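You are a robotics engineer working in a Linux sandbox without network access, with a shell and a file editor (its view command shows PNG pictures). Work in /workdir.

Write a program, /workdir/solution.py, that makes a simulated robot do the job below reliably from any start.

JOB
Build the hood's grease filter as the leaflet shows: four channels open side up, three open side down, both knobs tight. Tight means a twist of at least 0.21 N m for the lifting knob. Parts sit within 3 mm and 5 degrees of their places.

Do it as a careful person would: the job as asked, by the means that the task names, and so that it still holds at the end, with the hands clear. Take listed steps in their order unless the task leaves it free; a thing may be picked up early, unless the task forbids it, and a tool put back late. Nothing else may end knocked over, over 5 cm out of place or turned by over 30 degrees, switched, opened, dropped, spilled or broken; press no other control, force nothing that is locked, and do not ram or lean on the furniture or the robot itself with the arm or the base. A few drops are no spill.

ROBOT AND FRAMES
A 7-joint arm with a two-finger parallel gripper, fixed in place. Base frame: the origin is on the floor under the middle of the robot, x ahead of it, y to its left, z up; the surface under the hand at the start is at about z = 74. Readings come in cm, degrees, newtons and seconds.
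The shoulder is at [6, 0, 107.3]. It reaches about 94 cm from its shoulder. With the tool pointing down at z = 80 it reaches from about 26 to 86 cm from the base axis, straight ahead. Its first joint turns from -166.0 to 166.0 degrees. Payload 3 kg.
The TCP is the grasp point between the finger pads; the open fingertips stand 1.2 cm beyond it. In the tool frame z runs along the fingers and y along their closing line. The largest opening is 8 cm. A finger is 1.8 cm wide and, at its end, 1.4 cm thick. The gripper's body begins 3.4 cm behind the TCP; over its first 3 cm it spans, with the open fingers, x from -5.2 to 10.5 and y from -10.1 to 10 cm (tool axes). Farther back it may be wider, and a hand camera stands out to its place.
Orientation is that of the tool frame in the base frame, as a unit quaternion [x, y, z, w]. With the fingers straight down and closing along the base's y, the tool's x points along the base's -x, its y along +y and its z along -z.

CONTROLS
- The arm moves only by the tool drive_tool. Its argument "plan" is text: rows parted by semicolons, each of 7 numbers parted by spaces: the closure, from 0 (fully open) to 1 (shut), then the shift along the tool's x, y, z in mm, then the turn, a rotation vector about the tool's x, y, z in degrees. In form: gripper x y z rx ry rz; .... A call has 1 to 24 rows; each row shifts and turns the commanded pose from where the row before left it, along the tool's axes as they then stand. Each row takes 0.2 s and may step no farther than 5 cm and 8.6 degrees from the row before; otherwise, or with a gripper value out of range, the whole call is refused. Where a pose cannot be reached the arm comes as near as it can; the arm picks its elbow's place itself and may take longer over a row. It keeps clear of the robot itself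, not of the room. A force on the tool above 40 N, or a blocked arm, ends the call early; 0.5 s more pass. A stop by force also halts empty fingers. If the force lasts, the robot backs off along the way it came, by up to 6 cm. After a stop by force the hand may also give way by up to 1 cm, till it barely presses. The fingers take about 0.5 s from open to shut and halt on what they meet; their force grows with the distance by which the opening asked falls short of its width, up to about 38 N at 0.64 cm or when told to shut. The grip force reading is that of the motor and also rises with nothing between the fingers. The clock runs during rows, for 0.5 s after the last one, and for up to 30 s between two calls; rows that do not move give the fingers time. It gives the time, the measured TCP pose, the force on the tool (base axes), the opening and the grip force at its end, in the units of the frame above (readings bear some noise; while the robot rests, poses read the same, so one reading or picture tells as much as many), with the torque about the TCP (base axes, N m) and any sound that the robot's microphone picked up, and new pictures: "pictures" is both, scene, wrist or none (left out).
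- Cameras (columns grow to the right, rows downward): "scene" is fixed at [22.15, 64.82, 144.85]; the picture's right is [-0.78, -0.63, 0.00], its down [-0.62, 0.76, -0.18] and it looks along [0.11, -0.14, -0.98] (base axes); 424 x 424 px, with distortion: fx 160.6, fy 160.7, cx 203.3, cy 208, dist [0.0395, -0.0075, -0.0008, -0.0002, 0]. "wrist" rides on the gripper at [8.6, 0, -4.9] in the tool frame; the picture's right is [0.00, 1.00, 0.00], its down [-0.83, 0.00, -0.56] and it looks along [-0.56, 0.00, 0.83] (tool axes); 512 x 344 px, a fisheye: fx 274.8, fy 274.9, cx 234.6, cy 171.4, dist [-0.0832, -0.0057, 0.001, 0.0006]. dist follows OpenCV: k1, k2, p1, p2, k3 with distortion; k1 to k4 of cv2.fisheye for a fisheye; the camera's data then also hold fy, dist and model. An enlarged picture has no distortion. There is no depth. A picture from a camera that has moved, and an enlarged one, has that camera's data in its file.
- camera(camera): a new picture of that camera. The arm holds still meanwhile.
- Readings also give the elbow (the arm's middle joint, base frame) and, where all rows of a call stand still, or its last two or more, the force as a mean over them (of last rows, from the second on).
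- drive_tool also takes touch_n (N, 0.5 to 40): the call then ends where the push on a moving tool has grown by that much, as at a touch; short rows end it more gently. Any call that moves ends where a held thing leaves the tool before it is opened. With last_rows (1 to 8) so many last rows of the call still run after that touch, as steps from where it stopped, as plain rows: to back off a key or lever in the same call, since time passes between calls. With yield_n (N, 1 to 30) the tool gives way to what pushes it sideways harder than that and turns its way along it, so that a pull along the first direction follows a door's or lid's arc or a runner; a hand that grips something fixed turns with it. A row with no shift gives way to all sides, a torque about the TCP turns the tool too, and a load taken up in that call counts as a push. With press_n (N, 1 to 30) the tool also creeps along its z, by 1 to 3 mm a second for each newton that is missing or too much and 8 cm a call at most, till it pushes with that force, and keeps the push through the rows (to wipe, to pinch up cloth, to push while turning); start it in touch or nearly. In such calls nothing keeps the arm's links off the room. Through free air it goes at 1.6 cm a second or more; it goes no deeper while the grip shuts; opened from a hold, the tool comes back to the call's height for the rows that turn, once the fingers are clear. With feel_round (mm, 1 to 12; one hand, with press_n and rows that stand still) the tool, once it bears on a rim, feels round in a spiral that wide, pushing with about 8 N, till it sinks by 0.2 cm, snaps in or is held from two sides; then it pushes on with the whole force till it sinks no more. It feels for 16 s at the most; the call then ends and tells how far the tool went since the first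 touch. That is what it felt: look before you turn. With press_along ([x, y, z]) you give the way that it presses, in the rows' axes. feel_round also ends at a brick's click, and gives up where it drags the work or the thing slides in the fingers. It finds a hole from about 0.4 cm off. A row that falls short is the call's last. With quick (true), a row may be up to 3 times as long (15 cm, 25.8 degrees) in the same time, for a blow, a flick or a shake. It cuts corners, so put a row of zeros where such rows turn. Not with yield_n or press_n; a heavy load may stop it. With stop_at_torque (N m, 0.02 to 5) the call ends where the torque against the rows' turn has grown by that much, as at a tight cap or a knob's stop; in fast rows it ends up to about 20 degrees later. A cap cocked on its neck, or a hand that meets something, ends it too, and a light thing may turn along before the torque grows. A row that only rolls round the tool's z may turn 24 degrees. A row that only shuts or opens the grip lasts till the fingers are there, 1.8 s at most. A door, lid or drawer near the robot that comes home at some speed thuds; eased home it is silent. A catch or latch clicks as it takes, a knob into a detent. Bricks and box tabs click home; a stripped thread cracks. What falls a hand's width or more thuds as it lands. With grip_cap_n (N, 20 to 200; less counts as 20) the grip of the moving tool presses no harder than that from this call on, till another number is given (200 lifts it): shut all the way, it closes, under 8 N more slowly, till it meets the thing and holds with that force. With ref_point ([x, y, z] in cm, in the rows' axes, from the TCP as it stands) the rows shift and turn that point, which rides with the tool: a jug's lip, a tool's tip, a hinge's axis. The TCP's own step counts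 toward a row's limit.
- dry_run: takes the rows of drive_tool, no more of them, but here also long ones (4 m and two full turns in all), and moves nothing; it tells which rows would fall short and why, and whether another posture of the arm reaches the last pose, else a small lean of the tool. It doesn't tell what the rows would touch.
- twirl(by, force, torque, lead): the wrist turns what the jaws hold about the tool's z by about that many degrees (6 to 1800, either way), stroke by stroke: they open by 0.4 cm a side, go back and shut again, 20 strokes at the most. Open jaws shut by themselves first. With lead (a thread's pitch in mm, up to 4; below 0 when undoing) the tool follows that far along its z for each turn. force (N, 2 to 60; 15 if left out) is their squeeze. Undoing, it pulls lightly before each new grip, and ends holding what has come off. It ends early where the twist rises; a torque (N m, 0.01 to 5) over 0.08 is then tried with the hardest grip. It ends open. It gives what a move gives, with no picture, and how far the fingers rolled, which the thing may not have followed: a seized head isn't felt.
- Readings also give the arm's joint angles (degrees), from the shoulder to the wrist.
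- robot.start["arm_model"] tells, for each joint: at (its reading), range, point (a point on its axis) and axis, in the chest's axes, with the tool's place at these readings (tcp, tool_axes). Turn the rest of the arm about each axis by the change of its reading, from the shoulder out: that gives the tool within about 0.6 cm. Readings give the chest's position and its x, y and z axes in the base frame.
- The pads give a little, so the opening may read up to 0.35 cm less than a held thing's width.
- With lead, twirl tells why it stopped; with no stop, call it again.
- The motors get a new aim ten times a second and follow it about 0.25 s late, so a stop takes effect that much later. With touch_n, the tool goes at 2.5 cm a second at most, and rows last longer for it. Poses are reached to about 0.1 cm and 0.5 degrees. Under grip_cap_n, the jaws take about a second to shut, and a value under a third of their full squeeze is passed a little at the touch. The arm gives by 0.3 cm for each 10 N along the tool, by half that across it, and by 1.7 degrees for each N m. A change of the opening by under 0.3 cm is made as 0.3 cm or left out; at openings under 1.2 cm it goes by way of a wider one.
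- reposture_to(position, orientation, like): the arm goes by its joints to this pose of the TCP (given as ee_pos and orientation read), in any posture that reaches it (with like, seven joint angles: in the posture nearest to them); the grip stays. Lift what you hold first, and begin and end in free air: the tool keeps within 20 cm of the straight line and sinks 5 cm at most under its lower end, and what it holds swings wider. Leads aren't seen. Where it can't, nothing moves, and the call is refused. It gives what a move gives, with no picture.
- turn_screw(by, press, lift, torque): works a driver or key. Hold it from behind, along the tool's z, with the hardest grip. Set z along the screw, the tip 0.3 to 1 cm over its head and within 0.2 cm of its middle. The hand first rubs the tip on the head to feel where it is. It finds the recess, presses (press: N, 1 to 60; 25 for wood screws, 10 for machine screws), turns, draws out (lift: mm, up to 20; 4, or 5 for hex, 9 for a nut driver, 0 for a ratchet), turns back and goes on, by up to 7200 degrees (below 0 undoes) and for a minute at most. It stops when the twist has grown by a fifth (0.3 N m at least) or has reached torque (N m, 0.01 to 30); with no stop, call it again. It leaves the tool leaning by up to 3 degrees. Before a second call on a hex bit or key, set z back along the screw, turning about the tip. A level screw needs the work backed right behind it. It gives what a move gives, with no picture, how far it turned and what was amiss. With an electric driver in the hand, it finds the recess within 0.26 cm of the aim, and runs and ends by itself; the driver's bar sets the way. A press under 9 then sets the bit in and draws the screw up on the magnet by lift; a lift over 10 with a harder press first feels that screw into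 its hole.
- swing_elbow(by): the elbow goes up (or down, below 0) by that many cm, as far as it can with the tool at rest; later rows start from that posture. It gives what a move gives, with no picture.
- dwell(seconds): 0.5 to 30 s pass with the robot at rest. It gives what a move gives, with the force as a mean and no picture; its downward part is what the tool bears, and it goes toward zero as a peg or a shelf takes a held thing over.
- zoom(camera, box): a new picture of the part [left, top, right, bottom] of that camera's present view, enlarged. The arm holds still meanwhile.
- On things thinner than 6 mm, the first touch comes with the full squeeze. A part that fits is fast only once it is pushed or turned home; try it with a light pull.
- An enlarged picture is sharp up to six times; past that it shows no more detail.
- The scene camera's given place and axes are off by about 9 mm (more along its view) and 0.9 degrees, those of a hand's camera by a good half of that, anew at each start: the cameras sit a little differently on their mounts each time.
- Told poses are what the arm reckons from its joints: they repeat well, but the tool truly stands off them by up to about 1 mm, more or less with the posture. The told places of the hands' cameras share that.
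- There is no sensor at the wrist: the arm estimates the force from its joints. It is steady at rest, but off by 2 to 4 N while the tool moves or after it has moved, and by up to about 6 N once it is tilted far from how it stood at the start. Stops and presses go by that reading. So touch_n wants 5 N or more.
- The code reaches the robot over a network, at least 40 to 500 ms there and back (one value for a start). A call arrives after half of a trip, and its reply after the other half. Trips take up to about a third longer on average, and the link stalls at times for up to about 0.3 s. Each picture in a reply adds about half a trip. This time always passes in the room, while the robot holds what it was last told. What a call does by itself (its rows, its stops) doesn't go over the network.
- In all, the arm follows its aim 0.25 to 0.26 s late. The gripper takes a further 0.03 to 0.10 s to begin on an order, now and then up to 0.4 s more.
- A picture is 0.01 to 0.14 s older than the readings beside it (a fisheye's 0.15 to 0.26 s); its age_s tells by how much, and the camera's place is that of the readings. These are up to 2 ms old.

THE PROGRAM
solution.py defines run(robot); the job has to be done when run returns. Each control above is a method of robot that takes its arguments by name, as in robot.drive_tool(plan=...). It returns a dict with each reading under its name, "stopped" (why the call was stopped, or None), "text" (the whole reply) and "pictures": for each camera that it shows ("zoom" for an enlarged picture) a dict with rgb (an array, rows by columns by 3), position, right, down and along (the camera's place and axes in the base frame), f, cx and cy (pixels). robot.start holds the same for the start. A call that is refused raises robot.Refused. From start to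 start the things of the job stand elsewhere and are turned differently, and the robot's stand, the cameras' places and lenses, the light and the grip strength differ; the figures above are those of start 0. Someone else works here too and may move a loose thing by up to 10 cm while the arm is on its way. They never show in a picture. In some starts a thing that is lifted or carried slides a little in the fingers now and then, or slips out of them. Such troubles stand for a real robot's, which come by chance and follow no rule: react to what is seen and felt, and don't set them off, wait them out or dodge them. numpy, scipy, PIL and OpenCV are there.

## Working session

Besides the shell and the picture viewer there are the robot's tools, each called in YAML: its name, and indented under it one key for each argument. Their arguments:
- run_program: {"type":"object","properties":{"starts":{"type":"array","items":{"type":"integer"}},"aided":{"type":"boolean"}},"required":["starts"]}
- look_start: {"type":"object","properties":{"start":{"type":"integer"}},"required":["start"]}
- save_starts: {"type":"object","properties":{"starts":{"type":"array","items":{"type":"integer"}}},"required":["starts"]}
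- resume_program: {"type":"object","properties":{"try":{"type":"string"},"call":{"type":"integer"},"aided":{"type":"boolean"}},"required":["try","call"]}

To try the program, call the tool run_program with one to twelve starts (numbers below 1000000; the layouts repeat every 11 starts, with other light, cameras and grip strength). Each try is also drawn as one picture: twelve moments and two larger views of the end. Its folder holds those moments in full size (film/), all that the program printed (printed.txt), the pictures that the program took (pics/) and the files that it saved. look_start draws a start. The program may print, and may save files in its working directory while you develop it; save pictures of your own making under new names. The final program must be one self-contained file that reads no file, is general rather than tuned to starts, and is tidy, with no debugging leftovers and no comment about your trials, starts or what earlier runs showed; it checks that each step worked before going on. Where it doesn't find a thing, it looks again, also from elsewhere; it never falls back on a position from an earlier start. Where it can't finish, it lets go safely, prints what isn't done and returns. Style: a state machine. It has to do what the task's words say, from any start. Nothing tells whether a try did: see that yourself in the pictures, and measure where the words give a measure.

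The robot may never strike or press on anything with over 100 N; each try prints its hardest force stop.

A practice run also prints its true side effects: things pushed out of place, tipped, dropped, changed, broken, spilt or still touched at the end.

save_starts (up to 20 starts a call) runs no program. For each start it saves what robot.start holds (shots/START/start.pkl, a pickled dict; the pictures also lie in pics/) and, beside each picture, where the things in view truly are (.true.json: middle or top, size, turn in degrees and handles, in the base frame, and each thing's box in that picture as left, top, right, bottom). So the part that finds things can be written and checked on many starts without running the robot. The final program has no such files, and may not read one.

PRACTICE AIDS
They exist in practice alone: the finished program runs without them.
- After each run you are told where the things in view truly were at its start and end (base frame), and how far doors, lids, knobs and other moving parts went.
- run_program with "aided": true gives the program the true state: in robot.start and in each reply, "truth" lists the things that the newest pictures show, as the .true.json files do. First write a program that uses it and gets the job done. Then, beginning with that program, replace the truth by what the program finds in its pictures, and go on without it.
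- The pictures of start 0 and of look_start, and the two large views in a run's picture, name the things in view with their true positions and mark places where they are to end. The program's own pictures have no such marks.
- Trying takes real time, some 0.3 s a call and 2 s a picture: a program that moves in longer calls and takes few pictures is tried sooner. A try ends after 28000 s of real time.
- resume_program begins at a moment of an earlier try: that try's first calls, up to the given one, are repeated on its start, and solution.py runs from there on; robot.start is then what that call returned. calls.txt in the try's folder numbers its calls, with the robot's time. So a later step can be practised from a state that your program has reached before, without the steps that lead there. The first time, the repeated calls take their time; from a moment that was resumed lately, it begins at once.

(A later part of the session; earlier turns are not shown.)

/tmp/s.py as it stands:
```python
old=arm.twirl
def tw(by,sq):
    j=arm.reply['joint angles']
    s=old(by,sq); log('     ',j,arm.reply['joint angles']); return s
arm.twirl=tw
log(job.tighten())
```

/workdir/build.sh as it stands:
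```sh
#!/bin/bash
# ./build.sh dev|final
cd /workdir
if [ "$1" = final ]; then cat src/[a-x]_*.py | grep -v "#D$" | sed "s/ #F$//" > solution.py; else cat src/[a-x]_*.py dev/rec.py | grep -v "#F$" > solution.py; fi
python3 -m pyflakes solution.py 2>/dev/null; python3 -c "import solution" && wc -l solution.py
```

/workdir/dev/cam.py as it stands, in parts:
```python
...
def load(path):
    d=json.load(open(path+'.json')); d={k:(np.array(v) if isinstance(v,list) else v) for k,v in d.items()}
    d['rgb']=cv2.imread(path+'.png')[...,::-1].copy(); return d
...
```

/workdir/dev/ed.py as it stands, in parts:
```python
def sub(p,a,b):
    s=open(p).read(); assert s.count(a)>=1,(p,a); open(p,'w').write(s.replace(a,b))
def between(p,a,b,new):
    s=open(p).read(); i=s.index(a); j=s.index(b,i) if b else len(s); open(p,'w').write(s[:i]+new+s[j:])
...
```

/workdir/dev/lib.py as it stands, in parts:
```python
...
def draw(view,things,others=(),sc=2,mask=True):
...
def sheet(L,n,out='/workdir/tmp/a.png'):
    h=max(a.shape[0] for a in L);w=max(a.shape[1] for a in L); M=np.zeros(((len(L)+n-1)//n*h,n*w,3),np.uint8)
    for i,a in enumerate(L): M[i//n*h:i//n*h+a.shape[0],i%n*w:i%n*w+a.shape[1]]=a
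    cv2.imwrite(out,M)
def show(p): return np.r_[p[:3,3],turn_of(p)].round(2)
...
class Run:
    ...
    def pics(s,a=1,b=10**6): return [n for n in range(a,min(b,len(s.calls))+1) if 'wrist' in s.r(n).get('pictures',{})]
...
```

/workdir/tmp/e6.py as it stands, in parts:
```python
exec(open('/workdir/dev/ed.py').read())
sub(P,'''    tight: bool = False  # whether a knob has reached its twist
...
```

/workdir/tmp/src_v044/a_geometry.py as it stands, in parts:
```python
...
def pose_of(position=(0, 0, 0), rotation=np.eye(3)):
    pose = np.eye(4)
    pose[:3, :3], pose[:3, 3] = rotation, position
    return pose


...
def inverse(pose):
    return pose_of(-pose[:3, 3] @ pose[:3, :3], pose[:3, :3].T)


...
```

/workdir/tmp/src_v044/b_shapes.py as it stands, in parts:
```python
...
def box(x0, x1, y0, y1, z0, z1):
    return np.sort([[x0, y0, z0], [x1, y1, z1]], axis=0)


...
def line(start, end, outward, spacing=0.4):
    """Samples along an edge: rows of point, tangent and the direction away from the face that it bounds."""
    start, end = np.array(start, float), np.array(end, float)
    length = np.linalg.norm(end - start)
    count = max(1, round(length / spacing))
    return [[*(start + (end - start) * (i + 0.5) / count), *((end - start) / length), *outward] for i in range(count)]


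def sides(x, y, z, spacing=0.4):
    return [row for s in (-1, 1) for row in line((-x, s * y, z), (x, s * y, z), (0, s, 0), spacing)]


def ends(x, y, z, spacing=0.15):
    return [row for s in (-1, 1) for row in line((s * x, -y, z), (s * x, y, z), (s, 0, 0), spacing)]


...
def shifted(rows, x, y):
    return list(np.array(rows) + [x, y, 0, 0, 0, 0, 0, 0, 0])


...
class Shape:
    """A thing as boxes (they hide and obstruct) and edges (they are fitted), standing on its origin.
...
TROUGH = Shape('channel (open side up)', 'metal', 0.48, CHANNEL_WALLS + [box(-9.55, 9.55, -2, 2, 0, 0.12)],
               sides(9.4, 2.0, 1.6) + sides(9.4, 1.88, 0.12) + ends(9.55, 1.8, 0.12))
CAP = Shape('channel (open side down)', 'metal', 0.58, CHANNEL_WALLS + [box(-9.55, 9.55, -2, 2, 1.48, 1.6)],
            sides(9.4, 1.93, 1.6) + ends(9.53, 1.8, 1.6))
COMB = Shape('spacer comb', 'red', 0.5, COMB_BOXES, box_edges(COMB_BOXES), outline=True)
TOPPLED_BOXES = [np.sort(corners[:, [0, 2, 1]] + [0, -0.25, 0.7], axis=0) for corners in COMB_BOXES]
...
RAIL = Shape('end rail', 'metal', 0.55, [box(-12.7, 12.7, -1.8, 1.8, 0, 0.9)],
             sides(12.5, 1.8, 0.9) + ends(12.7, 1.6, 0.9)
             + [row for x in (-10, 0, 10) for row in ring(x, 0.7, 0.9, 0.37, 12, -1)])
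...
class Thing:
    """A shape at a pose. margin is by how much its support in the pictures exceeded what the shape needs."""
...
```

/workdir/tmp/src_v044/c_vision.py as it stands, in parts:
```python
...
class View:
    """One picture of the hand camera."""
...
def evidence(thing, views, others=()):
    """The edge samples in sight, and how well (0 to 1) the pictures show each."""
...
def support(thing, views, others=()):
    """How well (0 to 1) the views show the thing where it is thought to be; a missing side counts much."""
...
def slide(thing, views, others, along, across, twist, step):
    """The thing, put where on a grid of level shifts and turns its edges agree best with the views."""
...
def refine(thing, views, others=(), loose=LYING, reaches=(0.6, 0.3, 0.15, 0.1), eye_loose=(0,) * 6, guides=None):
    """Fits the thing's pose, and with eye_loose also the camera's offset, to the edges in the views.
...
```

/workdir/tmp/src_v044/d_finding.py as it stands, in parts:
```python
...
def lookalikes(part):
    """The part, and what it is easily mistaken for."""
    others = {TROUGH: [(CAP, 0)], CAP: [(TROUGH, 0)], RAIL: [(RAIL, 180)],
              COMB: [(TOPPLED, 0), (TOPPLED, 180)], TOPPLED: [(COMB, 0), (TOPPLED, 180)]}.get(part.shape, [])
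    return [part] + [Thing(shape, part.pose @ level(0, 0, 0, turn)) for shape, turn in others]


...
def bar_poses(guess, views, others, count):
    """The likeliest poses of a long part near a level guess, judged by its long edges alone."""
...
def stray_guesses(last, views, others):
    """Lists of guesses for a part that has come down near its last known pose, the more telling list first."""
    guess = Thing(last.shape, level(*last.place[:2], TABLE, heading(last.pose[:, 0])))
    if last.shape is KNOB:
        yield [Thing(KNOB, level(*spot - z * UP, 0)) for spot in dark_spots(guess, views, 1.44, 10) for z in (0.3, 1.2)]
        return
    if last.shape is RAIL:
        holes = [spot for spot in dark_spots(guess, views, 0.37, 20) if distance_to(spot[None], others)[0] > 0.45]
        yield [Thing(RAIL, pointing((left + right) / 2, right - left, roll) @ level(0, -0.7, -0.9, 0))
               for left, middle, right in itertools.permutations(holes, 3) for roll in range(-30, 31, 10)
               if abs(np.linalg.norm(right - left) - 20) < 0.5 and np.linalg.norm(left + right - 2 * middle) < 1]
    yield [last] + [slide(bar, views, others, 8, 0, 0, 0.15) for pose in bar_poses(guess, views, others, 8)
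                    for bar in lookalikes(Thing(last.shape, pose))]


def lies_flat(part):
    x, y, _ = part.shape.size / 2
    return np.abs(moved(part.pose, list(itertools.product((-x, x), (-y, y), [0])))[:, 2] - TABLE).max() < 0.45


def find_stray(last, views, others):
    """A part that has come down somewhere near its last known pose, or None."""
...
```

```bash
cd /workdir; cat dev/lib.py dev/mk.py dev/rec.py dev/ed.py dev/replay.py; cat dev/drops2.py | head -60; sed -n 125,215p runs/046_start84/calls.txt | cut -c1-200
```

```text
import glob,pickle,sys,time,os
import numpy as np
np.set_printoptions(suppress=True,linewidth=200,precision=3)
for f in sorted(glob.glob('/workdir/src/[a-x]_*.py')): exec(compile(open(f).read(),f,'exec'))
def data(n): return pickle.load(open(sorted(glob.glob(f'/workdir/runs/*_start{n}/data.pkl'))[-1],'rb'))
def draw(view,things,others=(),sc=2,mask=True):
    im=view.rgb.copy()
    if mask: im[...,2]+=60*(1-view.clear)
    im=cv2.resize(np.clip(im,0,255).astype(np.uint8)[...,::-1],None,fx=sc,fy=sc,interpolation=cv2.INTER_CUBIC)
    for t in things:
        _,px,n,_=view.edges(t,[o for o in others if o is not t])
        ag=view.agreement(t.shape.colour,px[:,None]+n[:,None]*np.array([-1.,0,1])[:,None],n[:,None]).max(1) if len(px) else []
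        for (u,v),a in zip((px+.5)*sc-.5,ag): cv2.circle(im,(int(round(u)),int(round(v))),1,(0,255,0) if a>.4 else (255,0,255),-1)
    return im
def sheet(L,n,out='/workdir/tmp/a.png'):
    h=max(a.shape[0] for a in L);w=max(a.shape[1] for a in L); M=np.zeros(((len(L)+n-1)//n*h,n*w,3),np.uint8)
    for i,a in enumerate(L): M[i//n*h:i//n*h+a.shape[0],i%n*w:i%n*w+a.shape[1]]=a
    cv2.imwrite(out,M)
def show(p): return np.r_[p[:3,3],turn_of(p)].round(2)
SH={s.name:s for s in (FRAME,LEAFLET,TROUGH,CAP,COMB,RAIL,KNOB,TOPPLED)}
def TH(t): return t and Thing(SH[t[0]],t[1],t[2] if len(t)>2 else .2)
class Run:
    def __init__(s,name):
        s.dir=(glob.glob(f'/workdir/runs/{name}') or sorted(glob.glob(f'/workdir/runs/{name}*')))[-1]; s.start,s.calls=pickle.load(open(s.dir+'/data.pkl','rb')); s.eye=Eye(s.start if 'wrist' in s.start.get('pictures',{}) else next(c[2] for c in s.calls if 'wrist' in c[2].get('pictures',{}))); s.eye.mount=[c for c in s.calls if c[3]][-1][3]['mount'] if any(c[3] for c in s.calls) else s.eye.told
    def r(s,n): return s.calls[n-1][2]
    def st(s,n): return s.calls[min(n-1,len(s.calls)-1)][3]
    def view(s,n): return View(s.eye,s.r(n))
    def pics(s,a=1,b=10**6): return [n for n in range(a,min(b,len(s.calls))+1) if 'wrist' in s.r(n).get('pictures',{})]
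    def held(s,n,k=0):
        h=TH(s.st(n+k)['held']); return h and Thing(h.shape,tool_pose(s.r(n))@h.pose)
    def frame(s,n): return Thing(assembled([TH(t) for t in s.st(n)['filled']]),s.st(n)['frame'][1])
    def raw(s,n,sc=1):
        im=cv2.resize(s.r(n)['pictures']['wrist']['rgb'][...,::-1],None,fx=sc,fy=sc,interpolation=cv2.INTER_CUBIC); cv2.putText(im,'%d %s'%(n,s.st(n)['state'][1] if s.st(n) else ''),(4,16),0,.55,(0,255,255),1); return im
def log(*a): pass
# python3 dev/mk.py RUN CALL snippet : solution.py that restores the job's state after that call and runs the snippet (job, arm, bench)
exec(open('/workdir/dev/lib.py').read())
R=Run(sys.argv[1]); n=int(sys.argv[2]); st=R.st(n+1)
def lit(v):
    if isinstance(v,np.ndarray): return 'np.array(%r)'%v.tolist()
    if isinstance(v,dict): return '{'+','.join('%r:%s'%(k,lit(a)) for k,a in v.items())+'}'
    if isinstance(v,(list,tuple)): return '['+','.join(map(lit,v))+']'
    return repr(float(v)) if isinstance(v,np.floating) else repr(v)
snip=sys.argv[3]; snip=open(snip).read() if os.path.exists(snip) else snip
os.system('cd /workdir; ./build.sh dev >/dev/null')
op=R.calls[n-1][1].get('plan'); op=8*(1-float(op.split(';')[-1].split()[0])) if op else R.r(n)['finger_gap']
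open('/workdir/solution.py','a').write('''
ST=%s; TOLD=%s; OPENING=%r
def run(robot):
    SH={s.name:s for s in (FRAME,LEAFLET,TROUGH,CAP,COMB,RAIL,KNOB,TOPPLED)}; TH=lambda t: t and Thing(SH[t[0]],t[1],t[2] if len(t)>2 else .2)
    seat=lambda t: t and [s for step in STEPS for s in step if s.shape.name==t[0] and np.allclose(s.pose,t[1])][0]
    def init(s,r): s.told=TOLD; s.mount=ST['mount']
    Eye.__init__=init
    robot=Recorder(robot); robot.start.setdefault('pictures',{}); self=job=Job(robot); arm=job.arm; bench=job.bench; arm.opening=OPENING
    bench.frame,bench.leaflet,bench.loose,bench.filled,job.held=TH(ST['frame']),TH(ST['leaflet']),[TH(t) for t in ST['loose'] if t[0] in SH],[seat(t) for t in ST['filled']],TH(ST['held']); bench.widen()
    bench.frame=Thing(assembled(bench.filled),bench.frame.pose)
    if ST.get('outline') is not None: bench.outline=ST['outline'].astype(np.float32)
    if p:=ST['plan']:
        part=TH(p[0]); part=min([q for q in bench.loose if np.linalg.norm(q.place-part.place)<1]+[part],key=lambda q:q is part)
        job.plan=Plan(part,p[4] if len(p)>4 else 0,p[1],seat(p[2]),p[3])
    try:
%s
    finally: robot.save()
'''%(lit(st),lit(R.eye.told),op,'\n'.join('        '+l for l in snip.split('\n'))))
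print(st['state'],len(st['filled']),st['held'] and st['held'][0],R.r(n)['ee_pos'])

import pickle, time, traceback
LOG = []; CALLS = []
def fmt(v):
    if isinstance(v, tuple) and len(v) == 2 and all(getattr(a, 'shape', None) == (4, 4) for a in v): return 'd' + fmt(inverse(v[0]) @ v[1])
    if getattr(v, 'shape', None) == (4, 4): return fmt(np.r_[v[:3, 3], turn_of(v)])
    if isinstance(v, (np.ndarray, list)): return '[' + ' '.join('%.2f' % a for a in np.ravel(v)) + ']'
    if isinstance(v, (float, np.floating)): return '%.2f' % v
    return str(v)
def log(*a): LOG.append('%d ' % len(CALLS) + ' '.join(map(fmt, a)))
class Recorder:
    def __init__(s, robot): s.r = robot; s.start = robot.start; s.Refused = robot.Refused; s.t0 = time.time()
    def __getattr__(s, name):
        def call(**k):
            import sys
            f = sys._getframe(1); job = None; names = []
            while f:
                if isinstance(f.f_locals.get('self'), Job): job = f.f_locals['self']; names.append(f.f_code.co_name)
                f = f.f_back
            r = getattr(s.r, name)(**k); b = job.bench if job else None
            T = lambda t: t and (t.shape.name, t.pose.copy(), t.margin)
            st = job and dict(state=names[::-1], mount=job.arm.eye.mount, frame=T(b.frame), leaflet=T(b.leaflet), loose=[T(t) for t in b.loose], filled=[T(t) for t in b.filled], held=T(job.held), stray=T(job.stray),
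                              plan=job.plan and (T(job.plan.part), job.plan.grip, T(job.plan.seat), job.plan.turn, job.plan.spin), outline=b.outline)
            CALLS.append((name, k, r, st))
            if r.get('stopped') and 'as much as was asked' not in r['stopped'] and 'torque asked' not in r['stopped']: log('STOP', name, r['stopped'][:150])
            if 'sound' in r['text'] or 'heard' in r['text']: log('SOUND', [l for l in r['text'].split('\n') if 'sound' in l or 'heard' in l][0])
            if 'out of reach' in r['text'] and name == 'drive_tool': log('REACH', [l for l in r['text'].split('\n') if 'out of reach' in l][0])
            return r
        return call
    def save(s):
        log('real time', time.time() - s.t0, 'robot time', CALLS[-1][2].get('time_s') if CALLS else 0, traceback.format_exc())
        open('log.txt', 'w').write('\n'.join(LOG) + '\n'); pickle.dump((s.start, CALLS), open('data.pkl', 'wb'))
def sub(p,a,b):
    s=open(p).read(); assert s.count(a)>=1,(p,a); open(p,'w').write(s.replace(a,b))
def between(p,a,b,new):
    s=open(p).read(); i=s.index(a); j=s.index(b,i) if b else len(s); open(p,'w').write(s[:i]+new+s[j:])
G,B,C,D,P,A,J=['/workdir/src/%s.py'%n for n in 'a_geometry b_shapes c_vision d_finding e_planning f_arm g_job'.split()]
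# python3 dev/replay.py RUNDIR : re-runs that try's solution.py on its recorded replies, to rebuild data.pkl with states
import sys,os,pickle
d=os.path.abspath(sys.argv[1]); os.chdir(d); start,calls=pickle.load(open('data.pkl','rb'))
src=open('solution.py').read().replace("type(f.f_locals.get('self')).__name__ == 'Job'","isinstance(f.f_locals.get('self'), Job)").replace("open('log.txt', 'w')","open('log2.txt', 'w')").replace("open('data.pkl', 'wb')","open('data2.pkl', 'wb')")
class Fake:
    class Refused(Exception): pass
    def __init__(s): s.start=start; s.n=0
    def __getattr__(s,name):
        def call(**k):
            c=calls[s.n]; s.n+=1; assert c[0]==name and len(c[1].get('plan','').split(';'))==len(k.get('plan','').split(';')),(s.n,name); return c[2]
        return call
open('/workdir/tmp/m_%s.py'%os.path.basename(d),'w').write(src); sys.path.insert(0,'/workdir/tmp'); f=Fake()
__import__('m_'+os.path.basename(d)).run(f); print(d,f.n,len(calls))
if f.n==len(calls): os.rename('data2.pkl','data.pkl')

SEED = 0; NDROP = 2
class Dropper(Job):
    def cross(self, goal, opening=None, look=False):
        n = len(self.bench.filled)
        if self.held and self.plan.seat and n in self.drops and self.holding():
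            self.drops.remove(n); arm = self.arm
            poses = Room(self.bench.things()).route(arm.aim, goal, arm.gap, self.held)
            if poses:
                k = int(np.clip(self.rng.uniform(0.3, 1.15), 0, 1) * len(poses))
                if k: arm.follow(poses[:k], rest=0)
                log('DROP', self.held.shape.name, inverse(self.bench.frame.pose) @ self.in_hand().pose)
                arm.grip(arm.gap + 1.5); arm.grip(0.0)
                return False
        return Job.cross(self, goal, opening, look)
    def search(self):
        a = len(CALLS); s = Job.search(self)
        T = {str((t['name'], t['centre'], t['tilt'], t['yaw'])) for c in CALLS[a:][-2:] for t in c[2].get('truth', []) if t.get('tilt', 0) > 2 and t['name'] != 'leaflet'}
        log('truth', *T)
        return s
def run(robot):
    robot = Recorder(robot); job = Dropper(robot)
    job.rng = np.random.default_rng([SEED, int(abs(robot.start['ee_pos'][0]) * 100)]); job.drops = list(job.rng.choice(13, NDROP, replace=False))
    try: job.run()
    finally: robot.save()
125 340.4 s drive_tool
126 344.2 s drive_tool
127 346.7 s drive_tool
128 350.5 s drive_tool
129 359.4 s drive_tool
130 360.8 s drive_tool
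131 362.0 s drive_tool
132 366.6 s drive_tool
133 368.4 s drive_tool
134 370.2 s drive_tool
135 373.2 s drive_tool
136 378.6 s drive_tool
137 381.0 s drive_tool
138 384.8 s drive_tool
139 387.3 s drive_tool
140 391.1 s drive_tool
141 393.6 s drive_tool
142 397.5 s drive_tool
143 405.9 s drive_tool
144 407.3 s drive_tool
145 408.5 s drive_tool
146 412.9 s drive_tool
147 414.5 s drive_tool
148 416.1 s drive_tool
149 419.1 s drive_tool
150 424.8 s drive_tool
151 427.1 s drive_tool
152 431.0 s drive_tool
153 433.4 s drive_tool
154 437.3 s drive_tool
155 439.7 s drive_tool
156 443.6 s drive_tool
157 452.5 s drive_tool
158 453.9 s drive_tool
159 458.5 s drive_tool
160 460.1 s drive_tool
161 461.7 s drive_tool
162 464.7 s drive_tool
163 470.1 s drive_tool
164 472.3 s drive_tool
165 476.3 s drive_tool
166 478.4 s reposture_to
167 480.6 s drive_tool
168 483.0 s drive_tool
169 486.9 s drive_tool
170 489.3 s drive_tool
171 493.1 s drive_tool
172 502.8 s drive_tool
173 504.2 s drive_tool
174 508.6 s drive_tool
175 510.4 s drive_tool
176 512.2 s drive_tool
177 515.0 s drive_tool
178 520.4 s drive_tool
179 522.6 s drive_tool
180 526.5 s drive_tool
181 529.1 s drive_tool
182 533.0 s drive_tool
183 535.4 s drive_tool
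184 539.2 s drive_tool
185 548.7 s drive_tool
186 550.2 s drive_tool
187 554.6 s drive_tool
188 556.2 s drive_tool
189 557.8 s drive_tool
190 560.5 s drive_tool
191 566.0 s drive_tool
192 568.2 s drive_tool
193 572.2 s drive_tool
194 574.1 s reposture_to
195 576.3 s drive_tool
196 578.7 s drive_tool
197 582.6 s drive_tool
198 585.0 s drive_tool
199 588.9 s drive_tool
200 598.2 s drive_tool
201 599.6 s drive_tool
202 604.4 s drive_tool
203 606.0 s drive_tool
204 607.6 s drive_tool
205 610.5 s drive_tool
206 616.4 s drive_tool
207 619.0 s drive_tool
208 622.8 s drive_tool
209 625.3 s drive_tool
210 629.1 s drive_tool
211 631.6 s drive_tool
212 635.4 s drive_tool
213 644.7 s drive_tool
214 646.1 s drive_tool
215 647.3 s drive_tool
```

```bash
cd /workdir; ./build.sh dev; python3 - <<'E'
import cv2,glob,numpy as np
fs=sorted(glob.glob('/workdir/runs/046_start84/pics/*_wrist.png'))
fs=[f for f in fs if 110<=int(f.split('/')[-1][:3])<=163][:16]
L=[]
for f in fs:
    im=cv2.imread(f); cv2.putText(im,f.split('/')[-1][:3],(4,16),0,.6,(0,255,255),1); L.append(im)
h,w=L[0].shape[:2]; M=np.zeros((4*h,4*w,3),np.uint8)
for i,a in enumerate(L): M[i//4*h:i//4*h+h,i%4*w:i%4*w+w]=a
cv2.imwrite('/workdir/tmp/a.png',M)
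E
```

```text
1748 solution.py
```

View /workdir/tmp/a.png

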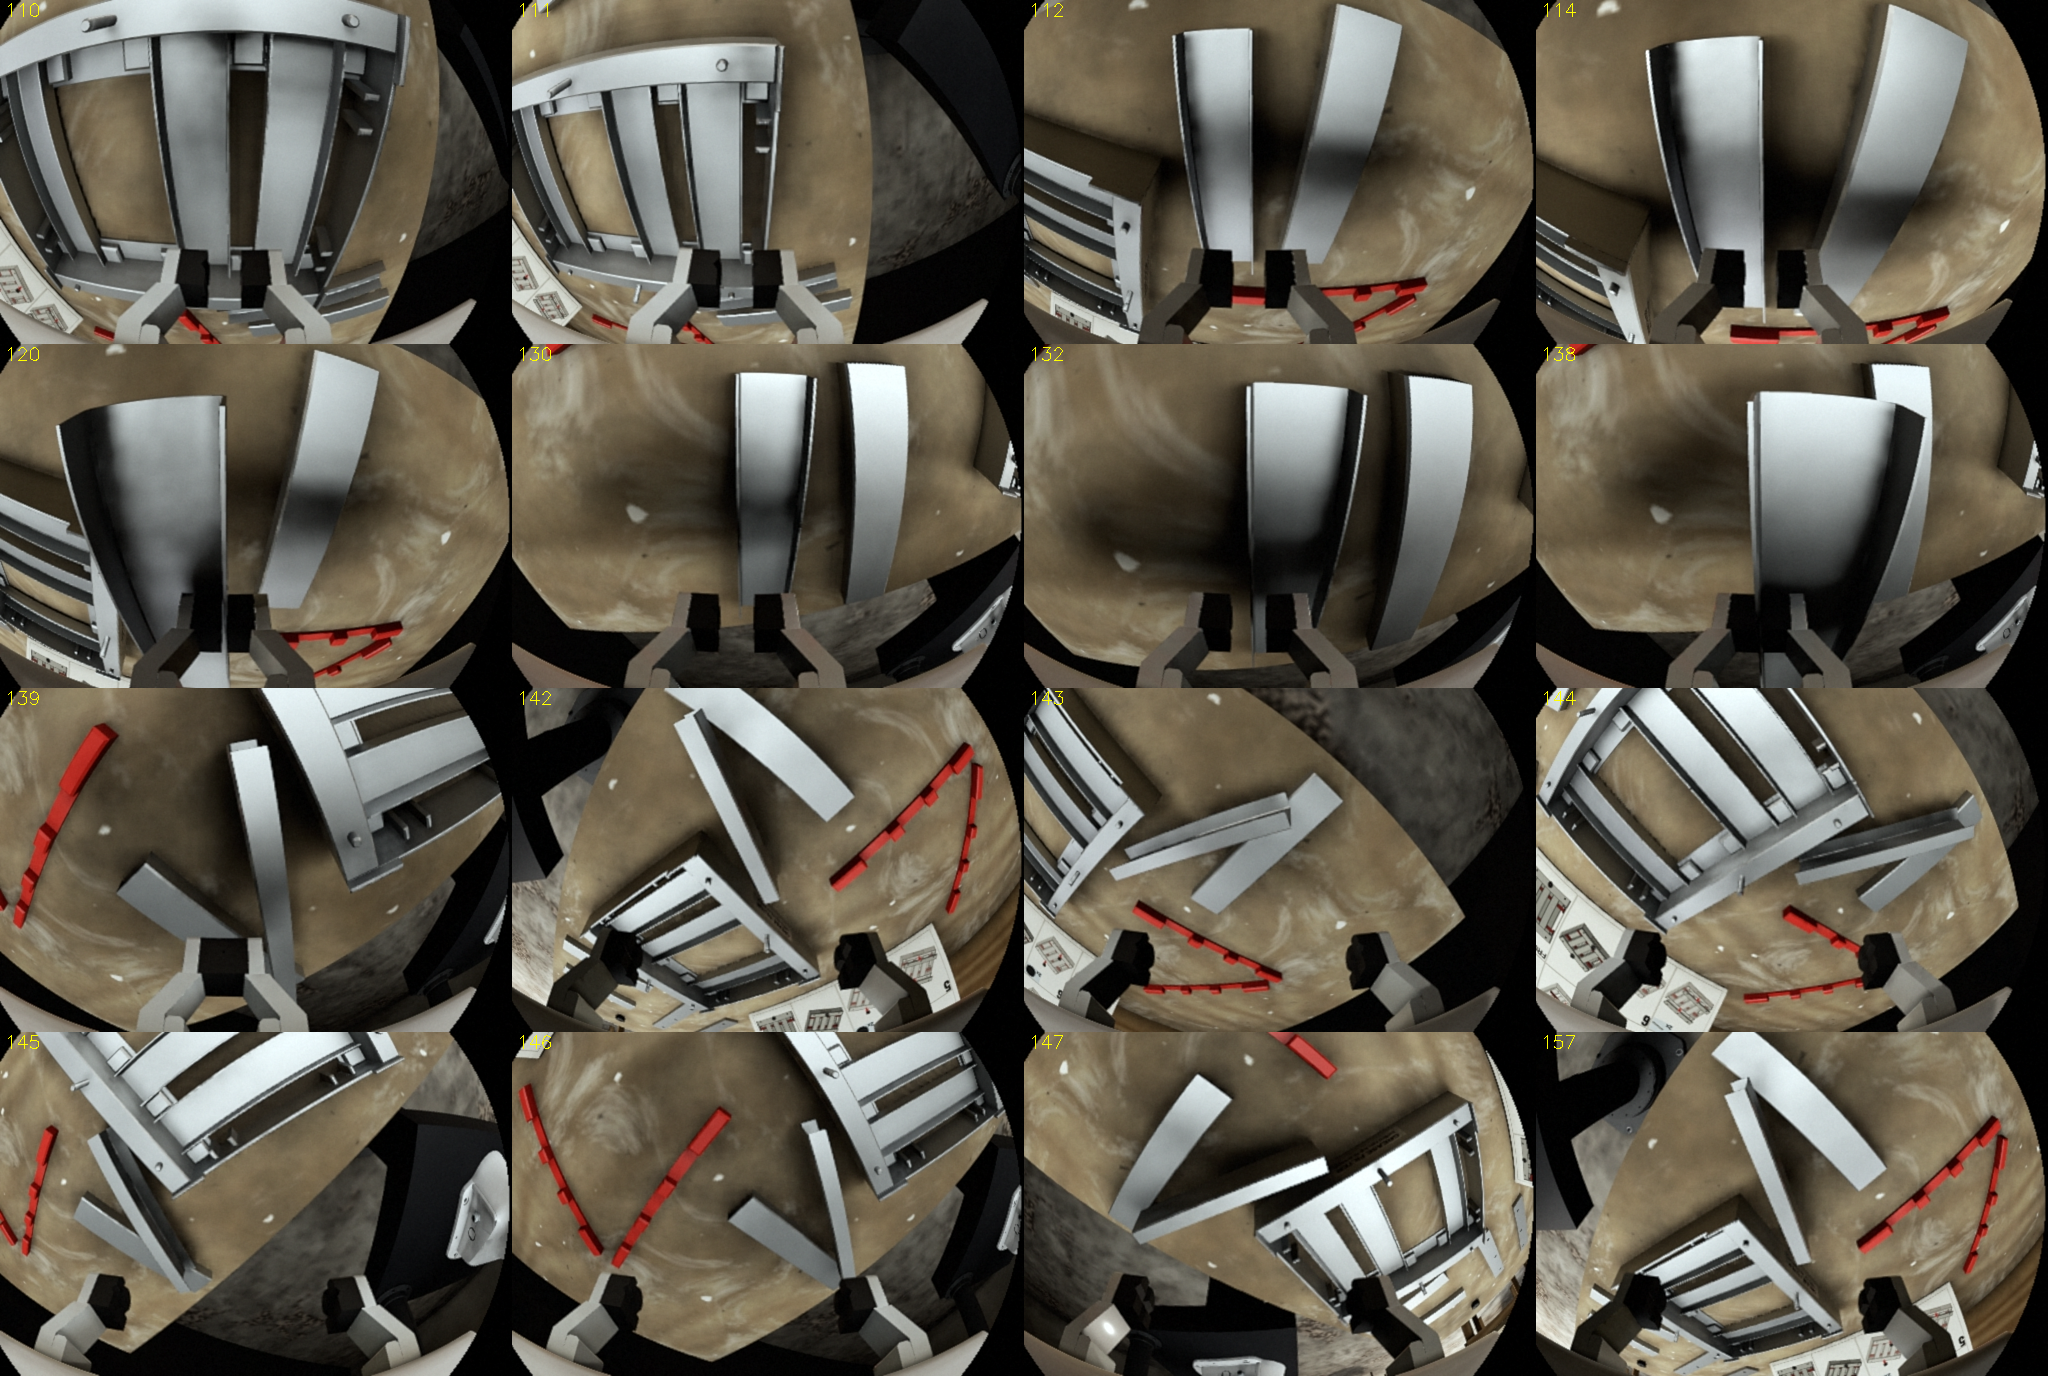

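```bash
cd /workdir; for f in runs/04[0-5]_*/log.txt runs/03[0-9]_*/log.txt; do if grep -q LOST $f && ! grep -q DROP $f; then grep -A40 LOST $f | grep -E "slipped|found" | head -8 | cut -c1-150 | sed "s#^#$(basename $(dirname $f)) #"; fi; done | grep found | awk '{print}' | head -70
```

```text
041_start47 202 found channel (open side down) [55.59 14.11 74.05 -0.50 1.76 -138.33] [32.42 -2.94 0.05 -0.97 1.27 -95.28] 0.35 6
041_start48 36 found channel (open side up) [15.22 44.59 74.13 0.08 0.31 -114.58] [-7.30 16.54 0.13 0.23 0.31 -158.70] 0.40 6
041_start51 143 found spacer comb [12.02 71.27 74.03 -0.68 0.25 -46.58] [-2.52 32.77 0.03 -0.62 0.43 -75.05] 0.32 5
044_start68 286 found channel (open side down) [44.12 -3.55 74.01 -0.05 2.17 -169.30] [-5.38 -22.44 0.01 0.10 2.26 -177.13] 0.33 6
044_start68 340 found end rail [47.75 9.28 78.53 2.96 -12.07 -173.27] [0.18 -10.19 4.53 -2.35 12.63 179.38] 0.23 6
044_start68 395 found end rail [72.20 -6.80 74.08 -0.51 0.56 -70.90] [22.42 -29.16 0.08 -0.48 0.60 -77.94] 0.33 6
044_start69 188 found channel (open side down) [55.54 14.11 74.01 -0.52 1.96 -137.72] [32.49 -2.74 0.01 -1.06 1.42 -94.28] 0.35 6
044_start71 34 found channel (open side up) [44.16 12.71 74.19 -2.17 4.43 -128.14] [30.05 -7.30 0.19 -3.27 2.83 -82.15] 0.41 6
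044_start71 181 found spacer comb [18.57 77.26 74.21 6.30 1.14 30.02] [-34.11 19.17 0.21 5.70 3.74 75.88] 0.28 3
044_start73 190 found channel (open side down) [44.89 19.01 74.02 -0.22 0.74 -125.29] [1.51 -28.90 0.02 -0.03 0.86 -153.65] 0.35 6
044_start73 298 found end rail [70.59 34.10 74.06 0.08 0.29 136.39] [31.41 -27.57 0.06 0.13 0.24 108.41] 0.35 5
044_start75 157 found spacer comb [66.08 50.89 74.10 4.46 -0.56 -19.40] [14.52 31.18 0.10 4.47 -0.40 -15.34] 0.31 4
044_start75 196 found channel (open side down) [44.95 -15.63 74.03 -0.49 -1.40 172.35] [-2.07 -36.65 0.03 -0.46 -1.45 176.05] 0.35 6
044_start76 59 found channel (open side up) [46.04 16.11 74.07 -0.04 0.32 -137.32] [26.28 -2.29 0.07 -0.14 0.25 -90.87] 0.43 6
044_start76 106 found channel (open side up) [5.06 60.38 74.08 1.15 0.25 36.53] [-33.91 -1.52 0.08 1.03 0.73 82.99] 0.40 6
044_start76 140 found channel (open side up) [27.37 39.05 74.35 0.06 1.13 -136.50] [-3.06 -0.07 0.35 -0.34 0.92 -90.11] 0.36 6
035_start34 387 found lifting knob [32.74 35.34 78.99 -0.28 -0.47 -7.48] [2.74 -13.31 4.99 -0.08 -0.56 38.30] 0.18 6
035_start34 405 found lifting knob [33.08 32.48 79.00 -0.91 -0.55 -4.40] [5.03 -15.07 5.00 -0.64 -0.88 41.37] 0.15 6
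035_start34 439 found lifting knob [50.60 19.60 79.02 -1.62 0.41 -5.83] [26.48 -11.49 5.02 -1.68 -0.26 39.94] 0.19 6
035_start34 467 found lifting knob [57.11 8.69 79.02 -0.33 0.05 4.15] [38.84 -14.44 5.02 -0.34 -0.09 49.92] 0.18 6
035_start37 218 found spacer comb [28.41 63.76 74.07 2.86 -0.83 -29.50] [15.44 21.17 0.07 2.48 -1.96 -73.54] 0.27 6
035_start37 271 found channel (open side down) [43.19 20.66 74.04 -0.12 1.30 -141.35] [-4.00 -20.07 0.04 -0.44 -1.45 174.38] 0.35 6
035_start40 402 found lifting knob [39.82 15.24 78.99 -0.80 0.40 -7.66] [-4.91 -29.85 4.99 -0.68 0.60 -36.86] 0.18 6
035_start40 427 found lifting knob [46.64 15.81 79.01 -1.21 1.28 0.93] [1.32 -32.68 5.01 -0.86 1.56 -28.27] 0.18 6
035_start40 449 found lifting knob [52.67 15.74 78.91 0.50 0.37 0.02] [6.55 -35.68 4.91 0.58 0.23 -29.18] 0.18 6
035_start42 68 found channel (open side up) [44.23 -7.45 74.09 0.24 -0.29 -178.25] [-3.45 -28.58 0.09 0.24 -0.28 -174.80] 0.41 6
035_start42 283 found end rail [73.04 -16.06 74.11 -0.47 1.00 -104.76] [25.93 -35.31 0.11 -0.50 0.97 -101.15] 0.35 4
035_start43 175 found spacer comb [23.16 73.05 74.08 4.49 2.14 50.24] [-30.67 20.49 0.08 3.60 4.08 96.62] 0.31 6
035_start43 390 found lifting knob [7.33 43.08 79.24 -0.40 -0.33 -1.70] [-19.83 -11.77 5.24 -0.25 -0.47 44.88] 0.13 6
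035_start43 418 found lifting knob [7.85 53.13 79.24 0.60 -0.88 0.94] [-26.77 -4.47 5.24 0.92 -0.58 47.52] 0.17 6
```

run_program:
  starts: [84]
  aided: true

```text
start 84: the program ran to its end; ended at 1230 s after 458 calls; force stops 0; side effects: none; picture: runs/047_start84/film.png
truly, at the start (base frame, cm): 
truly, at the end (base frame, cm): filter frame middle [29.7, 43.7, 77.2], turned -152.0 degrees; baffle channel middle [32.3, 45.2, 75.1], turned -151.0 degrees; baffle channel middle [21.8, 39.5, 75.1], turned 28.0 degrees; baffle channel middle [27.1, 42.3, 75.1], turned -151.0 degrees; baffle channel middle [37.6, 48.0, 75.1], turned 29.0 degrees; baffle channel middle [24.4, 40.8, 77.2], turned -152.0 degrees; baffle channel middle [34.9, 46.5, 77.2], turned 28.0 degrees; baffle channel middle [29.6, 43.6, 77.2], turned -152.0 degrees; spacer comb middle [32.5, 38.4, 76.7], turned -152.0 degrees; end rail middle [34.5, 34.9, 78.5], turned -152.0 degrees; spacer comb middle [26.8, 49.0, 76.7], turned -152.0 degrees; end rail middle [25.0, 52.7, 78.5], turned 28.0 degrees; lifting knob middle [24.6, 53.3, 79.9], turned -53.0 degrees; lifting knob middle [34.8, 34.2, 79.9], turned 114.0 degrees; leaflet middle [53.4, 69.7, 87.3], turned -55.0 degrees
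The filter is built and both knobs are tight.
```

```bash
cd /workdir; grep -E "SETBACK|LOST|found|stray|STOP" runs/047_start84/log.txt | cut -c1-220; cat runs/046_start84/pics/142_wrist.json | head -c 900; sed -n 1,12p runs/046_start84/calls.txt
```

```text
177 STOP drive_tool stopped in row 8: it sank and bears again, or is held from two sides; the commanded pose is now the measured one
{"position": [0.05, 53.72, 97.71], "right": [0.1348, 0.9909, -0.0001], "down": [0.816, -0.1109, 0.5674], "along": [0.5622, -0.0765, -0.8234], "f": 274.8, "cx": 234.6, "cy": 171.4, "fy": 274.9, "dist": [-0.0832, -0.0057, 0.001, 0.0006], "model": "fisheye", "age_s": 0.213}1 2.4 s drive_tool
2 4.6 s drive_tool
3 6.9 s drive_tool
4 11.0 s drive_tool
5 13.5 s drive_tool
6 16.5 s drive_tool
7 19.4 s drive_tool
8 24.8 s drive_tool
9 27.7 s drive_tool
10 30.1 s drive_tool
11 32.6 s drive_tool
12 35.2 s drive_tool
```

```bash
cd /workdir; grep -nE "^[0-9]+ (==|parts|park)" runs/047_start84/log.txt | sed -n 1,40p | cut -c1-260; cat > dev/pics.py <<'E'
exec(open('/workdir/dev/lib.py').read())
import json
def pic_view(run,n,eye,gap=8.0):
    j=json.load(open(f'/workdir/runs/{run}/pics/{n:03d}_wrist.json')); j['rgb']=cv2.imread(f'/workdir/runs/{run}/pics/{n:03d}_wrist.png')[...,::-1].copy()
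    cam=pose_of(j['position'],Rotation.from_matrix(np.c_[j['right'],j['down'],j['along']]).as_matrix()); tool=cam@inverse(eye.told)
    return View(eye,dict(pictures=dict(wrist=j),finger_gap=gap,ee_pos=tool[:3,3],orientation=Rotation.from_matrix(tool[:3,:3]).as_quat()))
E
```

```text
1:0 == FIND_FRAME 0
2:3 == CALIBRATE 0
4:12 == SURVEY 0
6:21 parts 0.80 e up)[40.  17.1]0.44 e up)[10.3 51.6]0.41 down)[37.  22.8]0.36  rail[60.6 28.2]0.35 down)[47.6 13.4]0.34 down)[ 4.1 55.1]0.33 e up)[-1.5 64.4]0.32  comb[12.5 71. ]0.30  comb[18.5 83.8]0.24  rail[70.6 34.2]0.21  knob[66.4  8.7]0.19  knob[50.4  2
7:21 == CHOOSE 0
8:21 == PICK 0
13:29 == CARRY 0
16:30 == INSERT 0
19:37 == VERIFY 0
21:40 == CHOOSE 1
22:40 == PICK 1
27:48 == CARRY 1
30:49 == INSERT 1
32:55 == VERIFY 1
34:58 == CHOOSE 2
35:58 == PICK 2
40:67 == CARRY 2
43:68 == INSERT 2
45:81 == VERIFY 2
47:84 == CHOOSE 3
48:84 == PICK 3
53:92 == PUT_DOWN 3
54:92 park [-1.10 60.58 74.00 -0.00 -0.00 -150.00]
55:95 parked d[-0.02 -0.02 -0.07 -0.15 0.06 -0.07] 0.20
56:98 == CHOOSE 3
57:98 == PICK 3
62:107 == CARRY 3
65:108 == INSERT 3
67:121 == VERIFY 3
69:124 == CHOOSE 4
70:124 == PICK 4
75:137 == CARRY 4
79:140 == INSERT 4
81:146 == VERIFY 4
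83:149 == CHOOSE 5
84:149 == DRAW_OUT 5
90:156 == CHOOSE 5
91:156 == PICK 5
96:164 == CARRY 5
100:167 == INSERT 5
```

```bash
cd /workdir; cat > tmp/e1.py <<'E'
exec(open('/workdir/dev/pics.py').read())
R=Run('047_start84'); st=R.st(108); eye=R.eye
V=[pic_view('046_start84',n,eye) for n in range(142,148)]
frame=R.frame(108); frame=refine(frame,V); print(show(frame.pose),support(frame,V))
loose=[TH(t) for t in st['loose']]; others=[frame,TH(st['leaflet'])]+loose
v=pic_view('046_start84',139,eye,0); last=Thing(TROUGH,v.tool@inverse(st['plan'][1])); print(show(last.pose))
log=lambda *a: print(*a)
t=time.time(); p=find_stray(last,V,others); print(p.shape.name,show(p.pose),p.margin,time.time()-t)
sheet([draw(v,[p,frame],others,sc=1) for v in V],3)
E
python3 tmp/e1.py
```

```text
[29.67 43.59 74.    0.    0.   28.18] 0.852008237382341
[12.86 51.88 82.36  0.28  0.13 -4.83]
stray e up)-0.04 down)-0.04 e up)-0.07 e up)-0.07 down)-0.10
channel (open side up) [ 10.58  50.88  79.27 -18.03   2.91  14.37] -0.036297645885925045 3.7148635387420654
```

View /workdir/tmp/a.png

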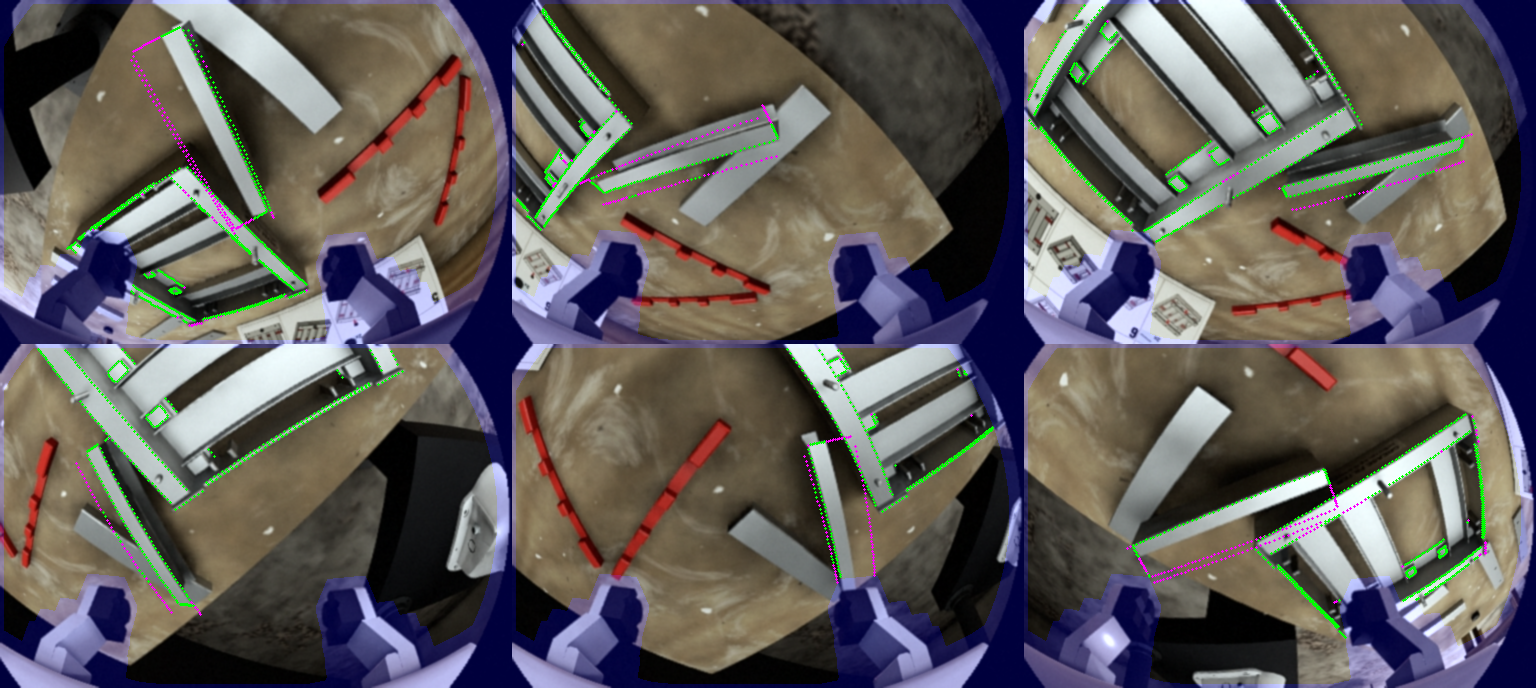

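```bash
cd /workdir; rm -rf tmp/src_v046; cp -r src tmp/src_v046; python3 - <<'E'
exec(open('/workdir/dev/ed.py').read())
sub(B,"""COMB = Shape('spacer comb', 'red'""","""EDGEWISE = Shape('channel (on its side)', 'metal', 0.58,
                 [box(-9.55, 9.55, -0.8, y, z0, z1) for y, z0, z1 in ((0.8, 0, 0.12), (-0.68, 0, 4), (0.8, 3.88, 4))],
                 sides(9.4, 0.8, 4) + ends(9.55, 0.7, 4) + ends(9.55, 0.6, 0.12)
                 + shifted(sides(9.4, 0.74, 0.12), 0, 0.06)
                 + [row for s in (-1, 1) for row in line((s * 9.55, -0.74, 0.3), (s * 9.55, -0.74, 3.8), (s, 0, 0))])
COMB = Shape('spacer comb', 'red'""")
sub(D,"""RAIL: [(RAIL, 180)],
""","""EDGEWISE: [(EDGEWISE, 180)], RAIL: [(RAIL, 180)],
""")
sub(D,"""    yield [last] + [slide(bar, views, others, 8, 0, 0, 0.15) for pose in bar_poses(guess, views, others, 8)
                    for bar in lookalikes(Thing(last.shape, pose))]
""","""    shapes = (TROUGH, CAP, EDGEWISE) if last.shape in (TROUGH, CAP, EDGEWISE) else (last.shape,)
    yield [last] + [slide(bar, views, others, 8, 0, 0, 0.15) for shape in shapes
                    for pose in bar_poses(Thing(shape, guess.pose), views, others, 8 if shape is last.shape else 3)
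                    for bar in lookalikes(Thing(shape, pose))]
""")
E
cat >> tmp/e1.py <<'E'
for b in lookalikes(p):
    b=refine(b,V,others,(1,1,1,20,20,5),(.5,.3,.15)); print(show(b.pose),support(b,V,others),[round(support(b,[v],others),2) for v in V], lies_flat(b))
    s,val=evidence(b,V,others)
    for k in np.unique(np.round(np.c_[s[:,1:3]*(np.abs(s[:,3:4])>.9),np.abs(s[:,3:6])],2),axis=0):
        m=(np.round(np.c_[s[:,1:3]*(np.abs(s[:,3:4])>.9),np.abs(s[:,3:6])],2)==k).all(1); print('  ',k,m.sum(),val[m].mean().round(2))
E
python3 tmp/e1.py
```

```text
[29.67 43.59 74.    0.    0.   28.18] 0.852008237382341
[12.86 51.88 82.36  0.28  0.13 -4.83]
stray side)0.20 side)0.20 side)0.17 side)0.17 side)0.17
channel (on its side) [ 9.98 51.39 74.99 -6.49  4.46 13.76] 0.19674086536325042 8.412442684173584
[ 9.98 51.57 74.97 -4.    4.75 13.64] 0.7516210917623156 [np.float64(0.73), np.float64(0.79), np.float64(0.89), np.float64(0.81), np.float64(0.84), np.float64(0.5)] False
   [-0.8  4.   1.   0.   0. ] 273 0.93
   [-0.68  0.12  1.    0.    0.  ] 49 0.04
   [-0.  0.  0.  0.  1.] 33 0.5
   [0. 0. 0. 1. 0.] 141 0.76
   [0.8  0.12 1.   0.   0.  ] 141 0.51
   [0.8 4.  1.  0.  0. ] 272 0.91
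[   9.91   51.86   74.98   -7.68    0.37 -166.38] 0.7461666678913713 [np.float64(0.79), np.float64(0.77), np.float64(0.68), np.float64(0.67), np.float64(0.76), np.float64(0.89)] False
   [-0.8  4.   1.   0.   0. ] 272 0.91
   [-0.68  0.12  1.    0.    0.  ] 141 0.71
   [-0.  0.  0.  0.  1.] 33 0.23
   [0. 0. 0. 1. 0.] 156 0.74
   [0.8  0.12 1.   0.   0.  ] 133 0.84
   [0.8 4.  1.  0.  0. ] 273 0.93
```

View /workdir/tmp/a.png

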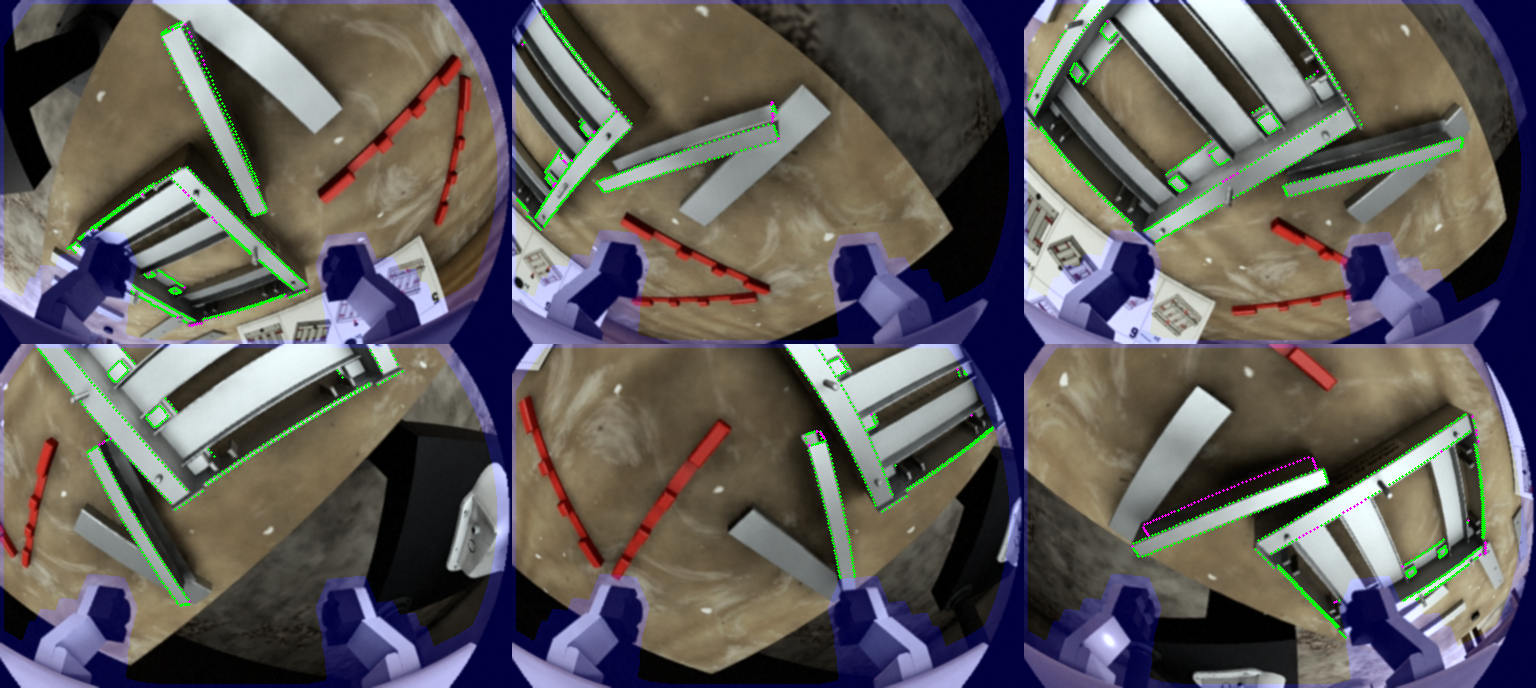

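```bash
cd /workdir; python3 - <<'E'
exec(open('/workdir/dev/ed.py').read())
between(B,"                 sides(9.4, 0.8, 4) + ends(9.55, 0.7, 4)","COMB = Shape","""                 sides(9.4, 0.8, 4) + ends(9.55, 0.7, 4) + shifted(sides(9.4, 0.74, 0.12, 0.2), 0, 0.06))
""")
E
python3 tmp/e1.py; cat >> tmp/e1.py <<'E'
sheet([draw(v,[p],others,sc=2,mask=False) for v in (V[0],V[1],V[2],V[5])],2)
E
python3 tmp/e1.py >/dev/null
```

```text
[29.67 43.59 74.    0.    0.   28.18] 0.852008237382341
[12.86 51.88 82.36  0.28  0.13 -4.83]
stray side)0.26 side)0.25 side)0.25 side)0.20 side)0.14
channel (on its side) [   9.85   51.85   74.98   -7.58    0.66 -166.4 ] 0.2553265066258533 8.269289493560791
[   9.91   51.86   74.98   -7.6     0.52 -166.4 ] 0.835718403273545 [np.float64(0.93), np.float64(0.88), np.float64(0.77), np.float64(0.75), np.float64(0.89), np.float64(0.89)] False
   [-0.8  4.   1.   0.   0. ] 272 0.91
   [-0.68  0.12  1.    0.    0.  ] 282 0.71
   [-0.  0.  0.  1.  0.] 99 0.88
   [0.8  0.12 1.   0.   0.  ] 266 0.84
   [0.8 4.  1.  0.  0. ] 273 0.93
[10.03 51.39 74.99 -6.6   4.44 13.77] 0.7790956349085096 [np.float64(0.83), np.float64(0.88), np.float64(0.89), np.float64(0.89), np.float64(0.87), np.float64(0.53)] False
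   [-0.8  4.   1.   0.   0. ] 273 0.93
   [-0.68  0.12  1.    0.    0.  ] 6 0.54
   [-0.  0.  0.  1.  0.] 99 0.88
   [0.8  0.12 1.   0.   0.  ] 194 0.45
   [0.8 4.  1.  0.  0. ] 272 0.91
```

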